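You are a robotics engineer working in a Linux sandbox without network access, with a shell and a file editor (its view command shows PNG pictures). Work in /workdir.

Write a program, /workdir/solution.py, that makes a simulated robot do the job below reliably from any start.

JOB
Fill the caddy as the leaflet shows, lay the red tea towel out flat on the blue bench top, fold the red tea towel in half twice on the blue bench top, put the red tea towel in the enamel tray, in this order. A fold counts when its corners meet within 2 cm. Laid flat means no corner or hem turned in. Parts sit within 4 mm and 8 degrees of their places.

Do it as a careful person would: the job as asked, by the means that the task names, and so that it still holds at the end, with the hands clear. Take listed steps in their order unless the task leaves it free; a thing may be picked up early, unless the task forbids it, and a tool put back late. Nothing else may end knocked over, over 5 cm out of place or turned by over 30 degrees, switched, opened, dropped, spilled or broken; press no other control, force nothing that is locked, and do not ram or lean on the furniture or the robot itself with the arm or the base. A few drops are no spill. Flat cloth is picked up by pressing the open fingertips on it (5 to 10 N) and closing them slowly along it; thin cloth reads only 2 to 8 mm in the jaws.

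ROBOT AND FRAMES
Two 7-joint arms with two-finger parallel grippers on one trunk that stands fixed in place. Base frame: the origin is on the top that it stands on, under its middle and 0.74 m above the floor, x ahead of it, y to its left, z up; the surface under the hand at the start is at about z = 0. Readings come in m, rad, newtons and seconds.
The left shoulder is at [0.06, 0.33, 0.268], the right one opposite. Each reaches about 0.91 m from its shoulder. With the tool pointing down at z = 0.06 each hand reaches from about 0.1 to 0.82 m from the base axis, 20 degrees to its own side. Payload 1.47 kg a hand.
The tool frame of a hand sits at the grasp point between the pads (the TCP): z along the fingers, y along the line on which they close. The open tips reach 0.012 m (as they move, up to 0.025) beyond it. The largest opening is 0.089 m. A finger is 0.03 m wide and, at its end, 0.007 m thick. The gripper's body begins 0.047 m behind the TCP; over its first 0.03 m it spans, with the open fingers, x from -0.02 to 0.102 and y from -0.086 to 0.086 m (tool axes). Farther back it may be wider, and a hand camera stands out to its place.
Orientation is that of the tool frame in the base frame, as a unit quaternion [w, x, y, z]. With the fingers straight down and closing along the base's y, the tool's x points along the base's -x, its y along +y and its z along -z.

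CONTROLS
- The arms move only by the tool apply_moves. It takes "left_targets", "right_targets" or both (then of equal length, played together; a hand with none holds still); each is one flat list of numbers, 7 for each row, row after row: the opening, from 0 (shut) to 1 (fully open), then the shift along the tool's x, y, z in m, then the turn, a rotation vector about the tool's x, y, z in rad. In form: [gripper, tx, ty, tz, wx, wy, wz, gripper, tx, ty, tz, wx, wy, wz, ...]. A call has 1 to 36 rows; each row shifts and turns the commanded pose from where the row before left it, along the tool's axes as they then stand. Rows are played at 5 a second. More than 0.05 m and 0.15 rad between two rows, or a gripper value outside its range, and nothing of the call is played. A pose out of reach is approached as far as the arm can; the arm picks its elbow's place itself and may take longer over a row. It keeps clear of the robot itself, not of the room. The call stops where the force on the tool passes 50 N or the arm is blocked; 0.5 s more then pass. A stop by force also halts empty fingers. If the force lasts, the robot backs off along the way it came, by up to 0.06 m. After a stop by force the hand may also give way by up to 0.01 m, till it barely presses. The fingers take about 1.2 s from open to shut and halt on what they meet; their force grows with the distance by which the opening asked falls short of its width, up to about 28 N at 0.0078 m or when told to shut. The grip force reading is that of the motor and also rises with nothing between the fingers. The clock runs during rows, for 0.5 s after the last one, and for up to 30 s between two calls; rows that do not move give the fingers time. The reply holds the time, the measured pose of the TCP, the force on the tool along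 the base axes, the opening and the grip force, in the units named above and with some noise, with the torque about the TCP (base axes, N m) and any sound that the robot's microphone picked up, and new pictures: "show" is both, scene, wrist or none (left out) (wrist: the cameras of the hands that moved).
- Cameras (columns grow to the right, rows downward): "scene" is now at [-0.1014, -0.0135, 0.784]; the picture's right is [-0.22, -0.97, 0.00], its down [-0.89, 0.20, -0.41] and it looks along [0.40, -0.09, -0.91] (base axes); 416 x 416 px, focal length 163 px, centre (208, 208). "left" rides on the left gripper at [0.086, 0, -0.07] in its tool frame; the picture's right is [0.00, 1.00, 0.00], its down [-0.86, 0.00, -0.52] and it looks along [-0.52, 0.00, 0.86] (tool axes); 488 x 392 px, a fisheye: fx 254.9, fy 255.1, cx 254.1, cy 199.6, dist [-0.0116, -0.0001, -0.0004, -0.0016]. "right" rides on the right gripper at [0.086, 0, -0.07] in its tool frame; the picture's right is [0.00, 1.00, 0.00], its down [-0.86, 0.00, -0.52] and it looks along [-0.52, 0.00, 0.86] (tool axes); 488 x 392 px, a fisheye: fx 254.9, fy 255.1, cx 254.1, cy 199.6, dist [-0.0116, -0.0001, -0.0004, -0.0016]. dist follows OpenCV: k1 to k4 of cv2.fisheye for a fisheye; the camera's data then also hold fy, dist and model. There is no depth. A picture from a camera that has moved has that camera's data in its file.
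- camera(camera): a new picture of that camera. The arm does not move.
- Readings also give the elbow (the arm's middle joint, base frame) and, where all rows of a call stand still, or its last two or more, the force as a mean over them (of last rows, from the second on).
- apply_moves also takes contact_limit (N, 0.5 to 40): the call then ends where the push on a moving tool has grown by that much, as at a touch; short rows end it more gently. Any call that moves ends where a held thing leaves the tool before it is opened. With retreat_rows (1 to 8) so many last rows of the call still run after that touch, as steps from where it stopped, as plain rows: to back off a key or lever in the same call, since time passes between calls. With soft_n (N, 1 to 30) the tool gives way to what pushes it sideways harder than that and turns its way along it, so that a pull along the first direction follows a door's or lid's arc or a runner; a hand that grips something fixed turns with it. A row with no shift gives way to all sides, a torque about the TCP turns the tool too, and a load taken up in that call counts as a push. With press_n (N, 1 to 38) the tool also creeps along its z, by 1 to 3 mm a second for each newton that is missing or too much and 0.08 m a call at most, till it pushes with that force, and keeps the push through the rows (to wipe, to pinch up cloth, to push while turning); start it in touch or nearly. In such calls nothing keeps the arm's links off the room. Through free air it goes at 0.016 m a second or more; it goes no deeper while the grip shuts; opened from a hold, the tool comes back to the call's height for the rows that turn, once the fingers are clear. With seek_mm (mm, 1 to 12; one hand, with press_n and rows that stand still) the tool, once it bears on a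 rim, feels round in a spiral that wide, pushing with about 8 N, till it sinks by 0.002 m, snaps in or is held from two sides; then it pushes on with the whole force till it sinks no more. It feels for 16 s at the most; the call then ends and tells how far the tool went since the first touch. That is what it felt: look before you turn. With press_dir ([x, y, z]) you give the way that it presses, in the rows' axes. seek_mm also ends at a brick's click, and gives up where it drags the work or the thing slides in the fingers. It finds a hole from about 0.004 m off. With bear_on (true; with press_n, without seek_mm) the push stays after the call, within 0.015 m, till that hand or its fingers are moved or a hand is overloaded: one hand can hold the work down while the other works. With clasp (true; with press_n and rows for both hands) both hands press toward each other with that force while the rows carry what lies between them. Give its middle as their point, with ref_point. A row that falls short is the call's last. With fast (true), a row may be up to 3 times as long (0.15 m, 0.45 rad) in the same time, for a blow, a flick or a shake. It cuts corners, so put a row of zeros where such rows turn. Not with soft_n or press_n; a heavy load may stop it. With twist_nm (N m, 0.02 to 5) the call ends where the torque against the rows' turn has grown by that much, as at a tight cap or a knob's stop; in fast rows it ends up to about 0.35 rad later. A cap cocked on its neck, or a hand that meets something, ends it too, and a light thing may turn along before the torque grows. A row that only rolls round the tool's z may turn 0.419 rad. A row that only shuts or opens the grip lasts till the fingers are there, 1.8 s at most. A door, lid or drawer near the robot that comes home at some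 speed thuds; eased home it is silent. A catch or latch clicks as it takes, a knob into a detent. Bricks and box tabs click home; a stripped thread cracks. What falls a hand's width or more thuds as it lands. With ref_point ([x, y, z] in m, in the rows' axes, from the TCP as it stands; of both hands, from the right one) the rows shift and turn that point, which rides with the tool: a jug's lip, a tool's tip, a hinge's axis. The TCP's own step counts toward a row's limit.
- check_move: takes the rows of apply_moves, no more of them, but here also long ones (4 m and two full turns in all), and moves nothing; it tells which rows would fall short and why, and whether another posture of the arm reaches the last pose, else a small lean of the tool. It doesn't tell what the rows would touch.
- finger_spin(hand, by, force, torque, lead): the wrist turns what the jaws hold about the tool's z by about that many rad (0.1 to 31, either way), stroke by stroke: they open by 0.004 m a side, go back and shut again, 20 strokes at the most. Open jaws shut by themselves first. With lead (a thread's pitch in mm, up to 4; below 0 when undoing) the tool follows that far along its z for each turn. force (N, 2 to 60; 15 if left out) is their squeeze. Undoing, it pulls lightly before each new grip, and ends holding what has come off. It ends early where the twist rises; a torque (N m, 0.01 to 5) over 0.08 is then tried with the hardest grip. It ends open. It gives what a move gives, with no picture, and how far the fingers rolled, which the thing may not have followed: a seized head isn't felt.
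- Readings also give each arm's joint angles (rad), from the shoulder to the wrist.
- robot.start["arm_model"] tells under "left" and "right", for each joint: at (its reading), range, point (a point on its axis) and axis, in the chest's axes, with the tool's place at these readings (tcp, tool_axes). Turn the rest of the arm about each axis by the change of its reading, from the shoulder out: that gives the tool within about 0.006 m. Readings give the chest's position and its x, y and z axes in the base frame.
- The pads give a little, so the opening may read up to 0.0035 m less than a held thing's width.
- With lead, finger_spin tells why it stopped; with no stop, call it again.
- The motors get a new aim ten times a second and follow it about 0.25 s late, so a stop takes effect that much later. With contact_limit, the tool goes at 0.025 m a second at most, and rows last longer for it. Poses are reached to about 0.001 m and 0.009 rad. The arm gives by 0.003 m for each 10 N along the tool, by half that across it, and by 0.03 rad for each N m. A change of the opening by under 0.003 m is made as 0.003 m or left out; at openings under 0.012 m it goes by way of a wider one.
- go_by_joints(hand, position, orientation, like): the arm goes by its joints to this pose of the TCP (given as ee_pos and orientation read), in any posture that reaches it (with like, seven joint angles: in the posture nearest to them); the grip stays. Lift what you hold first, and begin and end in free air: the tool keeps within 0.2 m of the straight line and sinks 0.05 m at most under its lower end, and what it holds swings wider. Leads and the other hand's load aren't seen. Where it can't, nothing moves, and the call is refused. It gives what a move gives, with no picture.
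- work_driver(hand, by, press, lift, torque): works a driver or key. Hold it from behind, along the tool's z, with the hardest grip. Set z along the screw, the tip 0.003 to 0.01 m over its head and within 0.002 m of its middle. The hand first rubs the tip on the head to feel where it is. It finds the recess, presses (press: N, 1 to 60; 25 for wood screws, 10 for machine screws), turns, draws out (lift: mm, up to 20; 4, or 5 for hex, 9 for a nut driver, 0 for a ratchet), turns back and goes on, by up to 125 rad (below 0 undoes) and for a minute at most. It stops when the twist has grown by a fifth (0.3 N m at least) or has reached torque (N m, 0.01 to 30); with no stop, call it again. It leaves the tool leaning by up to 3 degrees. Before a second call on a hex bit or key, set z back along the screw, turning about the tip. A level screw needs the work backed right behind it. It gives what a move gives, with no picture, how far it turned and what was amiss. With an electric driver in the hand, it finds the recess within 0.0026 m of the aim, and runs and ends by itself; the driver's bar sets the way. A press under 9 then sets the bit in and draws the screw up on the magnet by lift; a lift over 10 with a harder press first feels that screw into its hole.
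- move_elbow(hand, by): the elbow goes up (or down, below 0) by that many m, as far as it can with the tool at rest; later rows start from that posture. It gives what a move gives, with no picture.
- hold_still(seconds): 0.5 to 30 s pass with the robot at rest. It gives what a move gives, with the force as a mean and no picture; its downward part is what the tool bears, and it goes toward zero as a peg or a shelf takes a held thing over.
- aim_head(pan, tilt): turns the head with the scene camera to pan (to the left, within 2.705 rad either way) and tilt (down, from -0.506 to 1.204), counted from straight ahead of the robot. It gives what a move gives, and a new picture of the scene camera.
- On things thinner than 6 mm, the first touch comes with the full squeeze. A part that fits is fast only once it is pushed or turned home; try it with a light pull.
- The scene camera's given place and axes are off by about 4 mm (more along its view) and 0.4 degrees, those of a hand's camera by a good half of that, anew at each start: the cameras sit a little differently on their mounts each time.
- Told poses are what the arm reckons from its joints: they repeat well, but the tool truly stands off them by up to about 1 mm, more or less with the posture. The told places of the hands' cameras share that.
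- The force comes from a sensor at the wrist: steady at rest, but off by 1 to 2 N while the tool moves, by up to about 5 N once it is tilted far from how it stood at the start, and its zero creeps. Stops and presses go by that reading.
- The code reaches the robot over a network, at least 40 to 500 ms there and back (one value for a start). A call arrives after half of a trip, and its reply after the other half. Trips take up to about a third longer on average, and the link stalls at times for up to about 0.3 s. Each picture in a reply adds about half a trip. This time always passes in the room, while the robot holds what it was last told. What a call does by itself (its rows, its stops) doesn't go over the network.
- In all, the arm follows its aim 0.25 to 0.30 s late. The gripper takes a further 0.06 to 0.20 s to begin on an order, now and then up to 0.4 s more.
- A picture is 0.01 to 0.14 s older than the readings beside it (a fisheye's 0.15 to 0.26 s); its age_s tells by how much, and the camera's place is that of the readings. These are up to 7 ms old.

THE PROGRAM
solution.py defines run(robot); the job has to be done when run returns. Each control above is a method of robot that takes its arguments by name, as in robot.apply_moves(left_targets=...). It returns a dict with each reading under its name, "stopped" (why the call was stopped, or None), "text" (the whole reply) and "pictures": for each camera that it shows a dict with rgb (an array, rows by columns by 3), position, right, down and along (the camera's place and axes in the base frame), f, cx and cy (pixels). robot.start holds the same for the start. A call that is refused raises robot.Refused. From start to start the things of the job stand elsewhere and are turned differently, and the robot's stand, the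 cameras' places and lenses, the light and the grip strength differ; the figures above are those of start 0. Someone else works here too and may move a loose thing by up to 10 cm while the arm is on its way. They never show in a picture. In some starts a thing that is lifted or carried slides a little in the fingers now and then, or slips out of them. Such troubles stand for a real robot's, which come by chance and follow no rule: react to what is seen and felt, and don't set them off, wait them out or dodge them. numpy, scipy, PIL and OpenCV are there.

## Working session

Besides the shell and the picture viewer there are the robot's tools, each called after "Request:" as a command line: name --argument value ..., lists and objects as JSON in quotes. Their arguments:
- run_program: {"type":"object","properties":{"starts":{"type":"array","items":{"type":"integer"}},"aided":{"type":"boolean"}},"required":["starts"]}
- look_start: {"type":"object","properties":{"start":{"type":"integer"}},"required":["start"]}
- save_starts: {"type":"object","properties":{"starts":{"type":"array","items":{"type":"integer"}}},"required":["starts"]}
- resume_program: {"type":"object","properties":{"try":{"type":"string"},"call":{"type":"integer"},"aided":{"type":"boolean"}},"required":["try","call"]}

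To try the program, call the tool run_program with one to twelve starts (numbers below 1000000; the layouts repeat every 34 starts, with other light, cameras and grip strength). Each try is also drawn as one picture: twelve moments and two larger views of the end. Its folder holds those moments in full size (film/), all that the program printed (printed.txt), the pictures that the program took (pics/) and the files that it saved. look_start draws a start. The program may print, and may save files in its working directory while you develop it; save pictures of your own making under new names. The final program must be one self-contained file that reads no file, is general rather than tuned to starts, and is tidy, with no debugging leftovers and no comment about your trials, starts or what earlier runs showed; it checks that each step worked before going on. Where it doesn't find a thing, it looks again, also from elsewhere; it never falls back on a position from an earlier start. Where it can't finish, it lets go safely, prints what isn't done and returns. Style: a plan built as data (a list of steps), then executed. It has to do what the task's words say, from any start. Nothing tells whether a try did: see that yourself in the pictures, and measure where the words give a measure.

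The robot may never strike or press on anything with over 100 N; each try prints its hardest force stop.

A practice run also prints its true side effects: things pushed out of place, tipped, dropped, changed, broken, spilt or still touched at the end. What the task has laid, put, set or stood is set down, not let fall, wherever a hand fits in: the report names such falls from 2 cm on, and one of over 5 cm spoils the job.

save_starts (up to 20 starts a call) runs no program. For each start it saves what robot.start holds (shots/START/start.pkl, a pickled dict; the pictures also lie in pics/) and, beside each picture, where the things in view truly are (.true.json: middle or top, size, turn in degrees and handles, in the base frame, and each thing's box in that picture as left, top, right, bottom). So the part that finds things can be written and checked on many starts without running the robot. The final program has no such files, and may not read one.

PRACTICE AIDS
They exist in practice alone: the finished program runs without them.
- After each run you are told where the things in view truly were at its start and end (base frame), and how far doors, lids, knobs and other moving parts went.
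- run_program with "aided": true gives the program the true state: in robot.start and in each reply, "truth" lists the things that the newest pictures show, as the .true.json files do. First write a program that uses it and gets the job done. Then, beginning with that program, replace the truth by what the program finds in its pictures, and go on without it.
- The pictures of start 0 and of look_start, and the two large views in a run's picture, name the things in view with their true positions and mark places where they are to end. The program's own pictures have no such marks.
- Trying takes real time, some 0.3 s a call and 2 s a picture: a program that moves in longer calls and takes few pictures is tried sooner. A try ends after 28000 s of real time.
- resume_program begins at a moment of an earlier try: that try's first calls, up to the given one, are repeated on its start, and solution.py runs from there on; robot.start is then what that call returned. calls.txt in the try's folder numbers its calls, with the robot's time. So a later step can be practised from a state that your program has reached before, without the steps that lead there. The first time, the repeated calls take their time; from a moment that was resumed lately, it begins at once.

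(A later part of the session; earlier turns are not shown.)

```bash
cd /workdir; cat dev/src/10_core.py
```

```text
"""Fill the sauce caddy, lay the tea towel flat, fold it twice and put it in the enamel tray.

Lengths are in metres and angles in radians, in the robot's base frame.
"""
import re
from collections import namedtuple
from contextlib import suppress
from functools import partial

import cv2
import numpy as np
from scipy.optimize import least_squares
from scipy.spatial.distance import cdist
from scipy.spatial.transform import Rotation

rad = np.radians
LEFT, RIGHT = HANDS = ("left", "right")
OPEN = 0.089            # widest opening of the jaws
ELBOW_BACK = -0.075     # the elbows stay ahead of this x, clear of what stands behind the robot


class Failed(Exception):
    """A step cannot go on as planned."""


class Cramped(Failed):
    """An elbow would go too far back."""


# ---------------------------------------------------------------- geometry

def vec(*values):
    return np.hstack(values).astype(float)


def length(v):
    return float(np.linalg.norm(v))


def unit(v):
    return np.asarray(v, float) / length(v)


def heading(v):
    return float(np.arctan2(v[1], v[0]))


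def ray(angle):
    return vec(np.cos(angle), np.sin(angle))


def turned(points, angle):
    c, s = np.cos(angle), np.sin(angle)
    return np.asarray(points, float) @ np.array([[c, s], [-s, c]])


def across(v):
    """The direction a quarter turn to the left of v."""
    return vec(-v[1], v[0])


def wrap(angle):
    return (angle + np.pi) % (2 * np.pi) - np.pi


def spin(rotvec):
    return Rotation.from_rotvec(rotvec).as_matrix()


def rotvec_of(matrix):
    return Rotation.from_matrix(matrix).as_rotvec()


def at_height(points, z):
    points = np.asarray(points, float)
    return np.concatenate([points, np.broadcast_to(z, points.shape[:-1])[..., None]], -1)


def leaning(angle, toward):
    """The turn that leans the top of a thing toward a level direction."""
    return spin(angle * vec(across(toward), 0))


def down(yaw, lean=0.0, toward=None):
    """Tool axes with the fingers down and the camera toward yaw; the hand's top leans toward a direction."""
    c, s = np.cos(yaw), np.sin(yaw)
    return leaning(lean, ray(yaw) if toward is None else toward) @ np.array([[c, s, 0], [s, -c, 0], [0, 0, -1.0]])


def yaw_of(axes):
    return heading(axes[:2, 0] + across(axes[:2, 1]))


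def lean_of(axes):
    """How far the hand's top leans toward its camera."""
    return -np.arcsin(axes[2, 0])


def tip_reach(width):
    """How far the fingertips stand beyond the TCP at this opening."""
    return 0.026 - 0.013 * (width / OPEN) ** 2.5


Pose = namedtuple("Pose", "point axes width", defaults=[None])


# ---------------------------------------------------------------- the robot

class Arm:
    """Kinematic model of one arm, to choose postures and to foresee where the links will go."""

    def __init__(self, start, hand):
        model, chest = start["arm_model"][hand], np.array(start["chest position"])
        self.zero, self.limits = np.array(model["at"]), np.array(model["range"])
        self.axes = np.array([unit(axis) for axis in model["axis"]])
        self.points = np.array(model["point"]) + chest
        self.tool = Pose(np.array(model["tcp"]) + chest, np.array(model["tool_axes"]).T)
        self.base = self.points[0, :2]
        self.sign = 1 if hand == RIGHT else -1

    def links(self, joints):
        """The tool's pose, and a point and the axis of each joint."""
        turns = spin(self.axes * (joints - self.zero)[:, None])
        frame, shift, points, axes = np.eye(3), np.zeros(3), [], []
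        for point, axis, turn in zip(self.points, self.axes, turns):
            points.append(frame @ point + shift)
            axes.append(frame @ axis)
            shift, frame = shift + frame @ (point - turn @ point), frame @ turn
        return Pose(frame @ self.tool.point + shift, frame @ self.tool.axes), np.array(points), np.array(axes)

    def solve(self, joints, pose, swing=None):
        """Joints for a pose, by least motion from the given ones; swing puts the elbow that far to the left."""
        side = vec(across(unit(pose.point[:2] - self.base)), 0)
        for _ in range(60):
            tool, points, axes = self.links(joints)
            error = vec(pose.point - tool.point, rotvec_of(pose.axes @ tool.axes.T))
            jacobian = np.vstack([np.cross(axes, tool.point - points).T, axes.T])
            if swing is not None:
                error = vec(error, np.clip(swing - (points[3] - points[1]) @ side, -0.02, 0.02))
                jacobian = np.vstack([jacobian, vec(np.cross(axes[:3], points[3] - points[:3]) @ side, 0, 0, 0, 0)])
            if np.abs(error).max() < 5e-4:
                return joints
            step = jacobian.T @ np.linalg.solve(jacobian @ jacobian.T + 1e-4 * np.eye(len(error)), error)
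            joints = joints + step * min(1, 0.25 / np.abs(step).max())
        return None

    def posture(self, pose, swing=0.0):
        """Joints for a pose with the elbow up, swung outward where it would stand too far back."""
        bearing = heading(pose.point[:2] - self.base)
        joints = vec(self.sign * bearing, 0.1, 0, 2.0, 0, 1.1, -self.sign * wrap(yaw_of(pose.axes) - bearing))
        for extra in np.arange(0, 0.13, 0.04):
            joints = self.solve(joints, pose, swing - np.sign(bearing) * extra)
            if joints is None or (np.abs(joints - self.limits.mean(1)) > np.ptp(self.limits, axis=1) / 2 - 0.05).any():
                return None
            if self.links(joints)[1][3, 0] > ELBOW_BACK + 0.02:
                return joints
        return None

    def best_swing(self, path):
        """The elbow's swing at a path's start that keeps it from going too far back on the way."""
        def least_x(swing):
            joints, least = self.posture(path[0], swing), ELBOW_BACK + 0.03
            for pose in path[1:]:
                joints = None if joints is None else self.solve(joints, pose)
                least = -1 if joints is None else min(least, self.links(joints)[1][3, 0])
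            return least
        return max((0.0, 0.04, -0.04, 0.08, -0.08), key=least_x)

    def balls(self, joints):
        """Centres and radii of balls that fill the arm and its hand."""
        tool, points, _ = self.links(joints)
        hand = tool.point + np.array([[0, 0, -0.27], [0, 0, -0.12], [0, -0.04, -0.07], [0, 0.04, -0.07],
                                      [0.03, 0, -0.12], [0.082, 0, -0.08]]) @ tool.axes.T
        rods = [(points[1], points[3], 0.055), (points[3], points[5], 0.05), (points[5], points[6], 0.05),
                (*hand[0:2], 0.05), (*hand[2:4], 0.035), (*hand[4:6], 0.028)]
        return (np.vstack([np.linspace(a, b, 9) for a, b, _ in rods]), np.repeat([r for _, _, r in rods], 9))


class Rig:
    """The robot's controls, in terms of poses in the base frame."""

    def __init__(self, robot):
        self.robot, self.reply = robot, robot.start
        self.arms = {hand: Arm(robot.start, hand) for hand in HANDS}
        self.width = {hand: 0.0 if self.read(hand, "finger_force") > 5 else min(OPEN, self.read(hand, "gripper_width"))
                      for hand in HANDS}
        self.mount = {hand: np.zeros(6) for hand in HANDS}

    def read(self, hand, what):
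        return self.reply[f"{hand}_{what}"]

    def pose(self, hand):
        w, x, y, z = self.read(hand, "orientation")
        return Pose(np.array(self.read(hand, "ee_pos")), Rotation.from_quat([x, y, z, w]).as_matrix(), self.width[hand])

    def look(self, hand):
        tool = self.pose(hand)._replace(width=self.read(hand, "gripper_width"))
        return View(self.robot.camera(camera=hand)["pictures"][hand], self.mount[hand], tool)

    def foresee(self, paths):
        """Refuse paths that are out of reach, or on which the arms would meet or an elbow would go too far back."""
        joints = {hand: np.array(self.read(hand, "joint angles")) for hand in HANDS}
        count, rooms = len(next(iter(paths.values()))), []
        for index in [*range(0, count - 1, 2), count - 1]:
            for hand in paths:
                joints[hand] = self.arms[hand].solve(joints[hand], paths[hand][index])
                if joints[hand] is None:
                    raise Failed(f"a pose is out of the {hand} arm's reach")
            (a, ra), (b, rb) = (self.arms[hand].balls(joints[hand]) for hand in HANDS)
            rooms.append([(cdist(a, b) - ra[:, None] - rb).min(),
                          *(self.arms[hand].links(joints[hand])[1][3, 0] - ELBOW_BACK for hand in paths)])
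        meeting, *cramped = np.min(rooms, 0) < np.minimum(0, vec(rooms[0]) - 0.003)
        if meeting:
            raise Failed("the arms would meet")
        if any(cramped):
            raise Cramped("an elbow has no room for a move")

    def play(self, paths, **options):
        """Play one row between each two poses of each hand's path. With contact_limit, tells if it touched."""
        self.foresee(paths)
        rows = {hand: [vec(b.width / OPEN, a.axes.T @ (b.point - a.point), rotvec_of(a.axes.T @ b.axes))
                       for a, b in zip(path, path[1:])] for hand, path in paths.items()}
        laden = any(map(self.holds, paths))
        for first in range(0, len(next(iter(rows.values()))), 36):
            targets = {f"{hand}_targets": vec(*rows[hand][first:first + 36]).tolist() for hand in rows}
            self.reply = self.robot.apply_moves(**targets, **options)
            self.width.update({hand: paths[hand][:first + 37][-1].width for hand in paths})
            stop = self.reply["stopped"]
            if stop and "left the tool" in stop and not laden:      # cloth that only clung to the fingers
                row = first + int(re.search(r"row (\d+)|$", stop)[1] or 1)
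                return self.move({hand: path[row:] for hand, path in paths.items()}, **options)
            if stop and ("left the tool" in stop or not {"contact_limit", "seek_mm"} & set(options)):
                raise Failed(stop)
            if stop:
                return True
            if "out of reach" in self.reply["text"] or "meet the other arm" in self.reply["text"]:
                raise Failed("a pose is out of reach")
        return False

    def move(self, goals, step=0.04, turn=0.14, rest=0, **options):
        """Take each hand through its poses in straight lines, after resting for some rows."""
        paths = {hand: [self.pose(hand)] * (1 + rest) for hand in goals}
        for poses in zip(*goals.values()):
            legs = [(paths[hand], paths[hand][-1], pose, rotvec_of(pose.axes @ paths[hand][-1].axes.T))
                    for hand, pose in zip(goals, poses)]
            count = max(1, *(int(np.ceil(max(length(b.point - a.point) / step, length(w) / turn)))
                             for _, a, b, w in legs))
            for path, a, b, w in legs:
                width = a.width if b.width is None else b.width
                path += [Pose(a.point + (b.point - a.point) * t, spin(w * t) @ a.axes, width)
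                         for t in np.arange(1, count + 1) / count]
        return self.play(paths, **options)

    def shift(self, hands, offset, width=None, **options):
        poses = {hand: self.pose(hand) for hand in hands}
        return self.move({hand: [Pose(p.point + offset, p.axes, width)] for hand, p in poses.items()}, **options)

    def rise(self, hands, z, **options):
        """Move hands straight up or down to a height; they lean outward as they go if an elbow needs the room."""
        def goal(hand, lean):
            point, axes, _ = self.pose(hand)
            return Pose(vec(point[:2], z), leaning(lean, unit(point[:2] - self.arms[hand].base)) @ axes)

        for lean in (0, 0.2, 0.4):
            with suppress(Cramped):
                return self.move({hand: [goal(hand, lean)] for hand in hands}, **options)
        return self.move({hand: [goal(hand, 0.6)] for hand in hands}, **options)

    def swing(self, hand, goal, **options):
        """Go straight to a pose, turning the hand the way round that its wrist allows."""
        start, base = self.pose(hand), self.arms[hand].base
        bearings = [heading(p.point[:2] - base) for p in (start, goal)]
        yaws = [yaw_of(p.axes) for p in (start, goal)]
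        turn = wrap(yaws[1] - bearings[1]) - wrap(yaws[0] - bearings[0]) + wrap(bearings[1] - bearings[0])
        half = Pose((start.point + goal.point) / 2, spin([0, 0, turn / 2]) @ start.axes, goal.width)
        return self.move({hand: [half, goal] if abs(turn) > 2 else [goal]}, **options)

    def travel(self, hand, goal, swing=0.0):
        """Take an empty hand through free air to a pose, with the arm in a known posture."""
        floor = max(0.12, min(goal.point[2], 0.2))
        if self.pose(hand).point[2] < floor - 0.01:
            self.rise([hand], floor)
        joints = self.arms[hand].posture(goal, swing)
        if joints is None:
            raise Failed(f"a pose is out of the {hand} arm's reach")
        x, y, z, w = Rotation.from_matrix(goal.axes).as_quat()
        try:
            self.reply = self.robot.go_by_joints(hand=hand, position=goal.point.tolist(),
                                                 orientation=[w, x, y, z], like=joints.tolist())
        except self.robot.Refused:
            self.swing(hand, Pose(goal.point, goal.axes))
        if self.reply["stopped"]:
            raise Failed(self.reply["stopped"])

    def holds(self, hand):
        """Whether shut jaws have something between them; on thin cloth their force reads low."""
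        width = self.read(hand, "gripper_width")
        return self.width[hand] == 0 and width > 0.001 and (width < 0.015 or self.read(hand, "finger_force") > 5)

    def withdraw(self, hand):
        """Lift an empty hand clear and set it upright; close to its base it stays lower, for its elbow's sake."""
        point, axes, _ = self.pose(hand)
        top = 0.2 if length(point[:2] - self.arms[hand].base) > 0.3 or point[1] < -0.5 else 0.09
        self.move({hand: [Pose(vec(point[:2], z), turn) for z, turn in (
            (max(point[2], min(point[2] + 0.06, top)), axes), (max(point[2], top), down(yaw_of(axes), max(lean_of(axes), 0))))]})

    def let_go(self, hands):
        """Lower whatever the hands hold till it rests, open them and lift them clear."""
        holding = [hand for hand in hands if self.holds(hand)]
        if holding:
            self.rise(holding, 0.028, step=0.01, contact_limit=3)
        for hand in hands:
            self.shift([hand], 0, width=min(self.read(hand, "gripper_width") + 0.02, OPEN))
            self.withdraw(hand)
```

```bash
cd /workdir; cat dev/src/35_fill.py
```

```text
# ---------------------------------------------------------------- filling the caddy

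CARRY_Z = 0.148     # height of a carried part's bottom: over the bottles in the caddy
LEANS = rad([0, 10, 18, 25])    # how far a hand may lean as it takes a standing part
LOOKOUTS = [[((0.33, -0.72, 0.33), -90), ((0.42, -0.63, 0.27), 0), ((0.33, -0.56, 0.33), 90)],
            [((0.36, -0.5, 0.3), 30), ((0.44, -0.74, 0.3), -40), ((0.32, -0.8, 0.3), -120)]]


class NoRoom(Failed):
    """Other things leave the hand no room."""


def hand_points(width):
    """Points on the outside of a hand and its wrist, in the tool frame."""
    half, tip = width / 2, tip_reach(width)
    finger = [(half, tip), (half + 0.007, tip), (half + 0.009, 0), (half + 0.017, -0.015), (half + 0.028, -0.03),
              (half + 0.042, -0.047), (half + 0.042, -0.075), (half + 0.015, -0.047)]
    points = [(x, side * y, z) for y, z in finger for side in (-1, 1) for x in (-0.016, 0, 0.016)]
    points += [(x, y, z) for x in (-0.02, 0.04, 0.06, 0.08, 0.102) for y in (-0.03, -0.01, 0.01, 0.03)
               for z in (-0.047, -0.075)]
    points += [(*point, z) for point in circle((0, 0), 0.052, 16) for z in (-0.08, -0.14, -0.2)]
    return np.array(points)


def clearance(pose, balls):
    """Least distance from a hand to things given as balls, one (x, y, z, radius) in each row."""
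    points = pose.point + hand_points(pose.width) @ pose.axes.T
    return (cdist(points, balls[:, :3]) - balls[:, 3]).min()


def raised(pose, by):
    return pose._replace(point=pose.point + by * UP)


def balls_of(part, found):
    kind = part.kind
    chain = [(z, kind.radius) for z in np.linspace(0.008, kind.side - 0.006, 8)]
    chain += [(0.1, 0.016), (0.115, 0.008), (0.125, 0.006)] * (kind is BOTTLE)
    return np.array([vec(found.foot + z * found.axis, radius) for z, radius in chain])


class Filling:
    """Puts the parts in the caddy with the right hand, and keeps what is known of where things are."""

    def __init__(self, rig):
        self.rig = rig
        self.caddy = self.sheet = None
        self.views, self.loose, self.placed = [], {}, []

    def empty(self):
        return [part for part in LEAFLET if part not in self.placed]

    def seated(self, part):
        return Found(vec(hole_of(part, self.caddy), CADDY_FLOOR), UP, 1)

    def obstacles(self, but=None):
        """All that stands on this end of the bench, as balls."""
        things = {**self.loose, **{part: self.seated(part) for part in self.placed}}
        block = self.caddy[:2] + turned(grid(np.linspace(-0.047, 0.047, 7), np.linspace(-0.081, 0.081, 11)), self.caddy[2])
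        z, y = grid(np.arange(0, SHEET_TOP, 0.015), np.linspace(-1, 1, 29) * (SHEET_WIDTH / 2 - 0.01)).reshape(-1, 2).T
        sheet = at_height(self.sheet[:2] + turned(np.stack([-SHEET_SLOPE * z - 0.012, y], 1), self.sheet[2]), z)
        return np.vstack([at_height(at_height(block.reshape(-1, 2), 0.018), 0.018), at_height(sheet, 0.014),
                          *(balls_of(part, found) for part, found in things.items() if part is not but)])

    def free_places(self):
        """The places on the bench at which a loose part could be."""
        places = grid(np.arange(0.06, 0.6, 0.006), np.arange(-0.99, -0.25, 0.006)).reshape(-1, 2)
        x, y = turned(places - self.sheet[:2], -self.sheet[2]).T
        clear = (x > 0.012) | (np.abs(y) > SHEET_WIDTH / 2 + 0.02)
        clear &= (np.abs(turned(places - self.caddy[:2], -self.caddy[2])) > CADDY_SIZE / 2).any(1)
        return places[clear & (np.linalg.norm(places - self.rig.arms[RIGHT].base, axis=1) > 0.1)]

    def look_round(self, lookouts):
        rig, views = self.rig, []
        rig.rise([RIGHT], 0.38 if rig.pose(RIGHT).point[0] < 0.12 else 0.3)
        for point, yaw in lookouts:
            (rig.swing if rig.holds(RIGHT) else rig.travel)(RIGHT, Pose(vec(point), down(rad(yaw))))
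            views.append(rig.look(RIGHT))
        return views

    def find_caddy(self, views):
        caddy = match_caddy(views, self.caddy)
        if self.caddy is None:
            self.rig.mount[RIGHT] = calibrate_camera(views, caddy)
        caddy = fit_caddy(views, self.empty(), caddy)
        if caddy is None:
            raise Failed("the caddy's holes are not in sight")
        self.caddy = caddy

    def survey(self):
        """Find the caddy, the leaflet and the loose parts; where one is not plain to see, look from more sides."""
        self.views, self.loose = [], {}
        for lookouts in LOOKOUTS:
            self.views += self.look_round(lookouts)
            try:
                self.find_caddy(self.views)
            except Failed:
                continue
            self.sheet = find_sheet(self.views)
            finds = {part: find_part(self.views, part, self.free_places()) for part in self.empty()}
            for part, found in finds.items(): log("FOUND", part.name, found.foot, found.axis, "%.2f" % found.score, error(part, found))
            self.loose = {part: found for part, found in finds.items() if found.score > 0.33}
            if all(found.score > 0.55 and found.axis[2] for found in finds.values()):
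                return

    def roomiest(self, part, options):
        """Of (pose, dislike) pairs, a pose that the hand can come down to, clear of the other things."""
        balls, arm = self.obstacles(but=part), self.rig.arms[RIGHT]
        rooms = [min(clearance(raised(pose, z), balls) for z in (0, 0.03, 0.06)) for pose, _ in options]
        for room, (pose, _) in sorted(zip(rooms, options), key=lambda pair: pair[1][1] - min(pair[0], 0.016)):
            if room > 0.001 and all(arm.posture(raised(pose, z)) is not None for z in (CARRY_Z, 0)):
                log("pose", pose.point, "yaw %.0f lean %.0f room %.3f" % (np.degrees(yaw_of(pose.axes)), np.degrees(lean_of(pose.axes)), room))
                return pose
        raise NoRoom(f"there is no room for the hand at the {part.name}")

    def hole_yaw(self, part):
        """Where the hand's camera points as a part goes in: the fingers then pass beside no bottle."""
        return wrap(self.caddy[2] - rad(90) * (part.kind is BOTTLE))

    def look_closer(self, part):
        """How far a part is from where it was thought to be, by one more view from near by."""
        view, found = self.rig.look(RIGHT), self.loose[part]
        near = at_height(grid(*[np.arange(-0.021, 0.022, 0.003)] * 2).reshape(-1, 2), 0)
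        scores = likeness([view], part, found.foot + near, found.axis)
        here = scores[np.linalg.norm(near, axis=1) < 0.0035].max()
        log("STILL %.2f %.2f" % (here, scores.max()), error(part, found))
        if here < max(0.2, 0.65 * scores.max()):
            raise Failed(f"the {part.name} is not where it was")
        log("   ", error(part, fit_part([*self.views, view], part, found)))
        return fit_part([*self.views, view], part, found).foot - found.foot

    def take(self, part, grasp):
        """Come down on a part from above, see that it is still there, and shut the jaws on it."""
        rig = self.rig
        rig.travel(RIGHT, Pose(vec(grasp.point[:2], 0.21), grasp.axes))
        rig.move({RIGHT: [raised(grasp, max(0.06, 0.14 - grasp.point[2]))]})
        if rig.move({RIGHT: [grasp._replace(point=grasp.point + self.look_closer(part))]}, step=0.02, contact_limit=6):
            raise Failed(f"something is in the way of the {part.name}")
        rig.shift([RIGHT], 0, width=0.0)
        if abs(rig.read(RIGHT, "gripper_width") - 2 * part.kind.radius + 0.001) > 0.004:
            rig.shift([RIGHT], 0, width=grasp.width)
            raise Failed(f"the jaws missed the {part.name}")

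    def release(self, part):
        self.rig.shift([RIGHT], 0, width=2 * part.kind.radius + 0.012)
        self.rig.shift([RIGHT], -0.045 * self.rig.pose(RIGHT).axes[:, 2])
        self.rig.withdraw(RIGHT)

    def set_down(self, part, pose):
        """Carry a held part to a pose on the bench, lower it till it touches and let go."""
        rig, over = self.rig, Pose(vec(pose.point[:2], CARRY_Z + part.kind.grip_z), pose.axes)
        rig.rise([RIGHT], over.point[2], step=0.025)
        rig.swing(RIGHT, over._replace(axes=down(yaw_of(pose.axes), max(0, lean_of(pose.axes)))), step=0.03)
        rig.move({RIGHT: [over]}, turn=0.1)
        rig.move({RIGHT: [Pose(pose.point - 0.01 * UP, pose.axes)]}, step=0.01, contact_limit=3)
        self.release(part)

    def handle(self, part, grasp, place):
        """Take a part and place it; if that fails with the part still held, put it back."""
        self.take(part, grasp)
        try:
            place()
        except Failed:
            if self.rig.holds(RIGHT):
                self.set_down(part, grasp)
            raise

    def reaches_hole(self, part, lean):
        over = Pose(vec(hole_of(part, self.caddy), CARRY_Z + part.kind.grip_z + 0.01), down(self.hole_yaw(part), lean))
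        return self.rig.arms[RIGHT].posture(over) is not None

    def grasp_standing(self, part, leans=LEANS):
        point = self.loose[part].foot + part.kind.grip_z * UP
        return self.roomiest(part, [(Pose(point, down(yaw, lean), 2 * part.kind.radius + 0.02),
                                     0.001 * abs(yaw - self.hole_yaw(part)) + 0.015 * lean)
                                    for lean in leans for yaw in rad(np.arange(-150, 121, 15))])

    def grasp_lying(self, part):
        """From above, near the part's top, with the camera on that side."""
        (foot, axis, _), kind = self.loose[part], part.kind
        return self.roomiest(part, [
            (Pose(vec((foot + (kind.grip_z - 0.008 + 0.012 * lean) * axis)[:2], 0.026 + 0.012 * lean),
                  down(heading(axis) + skew, lean), 2 * kind.radius + 0.02), 0.03 * abs(skew) - 0.015 * lean)
            for lean in rad([25, 15, 5]) for skew in rad([0, -12, 12])])

    def stand_elsewhere(self, part, away_from=None):
        """Stand a part, upright or lying, on a free spot of the bench."""
        (foot, axis, _), base = self.loose[part], self.rig.arms[RIGHT].base
        grasp = self.grasp_standing(part) if axis[2] else self.grasp_lying(part)
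        upright = spin(np.cross(vec(ray(yaw_of(grasp.axes)), 0), UP) * (0 if axis[2] else np.pi / 2))
        bench = Plan(self.views, lambda view: view.like(BENCH), ((0.2, 0.52), (-0.9, -0.38)), 0, step=0.006)
        spots = bench.places[::5, ::5][cv2.blur(bench.value, (9, 9))[::5, ::5] > 0.85]
        balls, options = self.obstacles(but=part), []
        for spot in spots[(cdist(spots, balls[:, :2]) - balls[:, 3]).min(1) > 0.045]:
            if length(spot - base) < 0.6 and (away_from is None or length(spot - away_from) > 0.16):
                for skew in rad([0, -35, 35, -70, 70]):
                    turn = spin((heading(spot - base) + skew - yaw_of(grasp.axes)) * UP) @ upright
                    pose = Pose(vec(spot, 0) + turn @ (grasp.point - foot), turn @ grasp.axes, grasp.width)
                    wrist = pose.point - 0.27 * pose.axes[:, 2]
                    if cdist([wrist], balls[:, :3]).min() > 0.17 and length(wrist[:2] - base) > 0.24:
                        options.append((pose, 0.002 * abs(skew) - 0.03 * min(wrist[1], -0.35)))
        stand = self.roomiest(part, options)
        self.handle(part, grasp, lambda: self.set_down(part, stand))

    def make_room(self, part):
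        """Move the part that stands nearest to this one out of the way; if none is near, move this one."""
        here = self.loose[part].foot + part.kind.grip_z * self.loose[part].axis
        rooms = {other: clearance(Pose(here, down(0), 0.06), balls_of(other, found))
                 for other, found in self.loose.items() if other is not part and found.axis[2]}
        rooms[part] = 0.05
        self.stand_elsewhere(min(rooms, key=rooms.get), away_from=here[:2])

    def over_hole(self, part):
        """Carry a part to over its hole, wherever the caddy now is; gives the pose with the part at the bench's level."""
        rig, held = self.rig, self.rig.pose(RIGHT).axes
        rig.rise([RIGHT], CARRY_Z + part.kind.grip_z, step=0.025)
        for lookouts in [*LOOKOUTS, None]:
            axes = spin((self.hole_yaw(part) - yaw_of(held)) * UP) @ held
            rig.swing(RIGHT, Pose(vec(hole_of(part, self.caddy), CARRY_Z + part.kind.grip_z), axes), step=0.03)
            caddy = fit_caddy([rig.look(RIGHT)], self.empty(), self.caddy)
            log("OVER", None if caddy is None else np.round(1000 * (hole_of(part, caddy) - hole_of(part, self.caddy)), 1))
            if caddy is not None:
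                self.caddy = caddy
                return Pose(vec(hole_of(part, caddy), part.kind.grip_z), axes)
            if lookouts:
                self.find_caddy(self.look_round(lookouts))
        raise Failed("the caddy's holes are not in sight")

    def insert(self, part):
        """Lower a held part into its hole, feeling for the hole if it meets the rim."""
        rig, goal = self.rig, self.over_hole(part)
        rig.move({RIGHT: [raised(goal, CADDY_TOP + 0.018)]}, step=0.03)
        for seek in (4, 9, None):
            rig.rise([RIGHT], goal.point[2] - 0.006, step=0.01, contact_limit=4)
            log("DEPTH %.4f" % (rig.pose(RIGHT).point[2] - part.kind.grip_z), seek)
            if rig.pose(RIGHT).point[2] - part.kind.grip_z < CADDY_TOP - 0.01:
                return
            if seek:
                rig.move({RIGHT: [rig.pose(RIGHT)]}, rest=3, press_n=9, seek_mm=seek, press_dir=(-UP @ goal.axes).tolist())
                rig.shift([RIGHT], 0.002 * UP)
        raise Failed(f"the {part.name} does not go into its hole")

    def stands_in_hole(self, part):
        view = self.rig.look(RIGHT)
        top = at_height(circle(hole_of(part, self.caddy), 0.008, 8), CADDY_FLOOR + part.kind.side + 0.004)
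        log("SEATED %.2f" % view.at(view.like(top_colour(part)), top)[0].mean(), error(part, self.seated(part)))
        return view.at(view.like(top_colour(part)), top)[0].mean() > 0.2

    def try_to_put(self, part):
        """Put a part in its hole and give True, or else do what must be done first."""
        if part not in self.loose:
            self.survey()
        if part not in self.loose:
            raise Failed(f"the {part.name} is not in sight")
        try:
            if not self.loose[part].axis[2]:
                return self.stand_elsewhere(part)
            grasp = self.grasp_standing(part, [lean for lean in LEANS if not lean or self.reaches_hole(part, lean)])
        except NoRoom:
            return self.make_room(part)
        self.handle(part, grasp, lambda: self.insert(part))
        self.release(part)
        return self.stands_in_hole(part)

    def put(self, part):
        trouble = Failed(f"the {part.name} is not seen in its hole")
        for _ in range(8):
            try:
                TAG[0] = part.name
                if self.try_to_put(part):
                    self.placed.append(part)
                    del self.loose[part]
                    return
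            except Failed as failure:
                log("TROUBLE", failure)
                trouble = failure
                self.rig.let_go([RIGHT])
            self.loose = {}
        raise trouble
```

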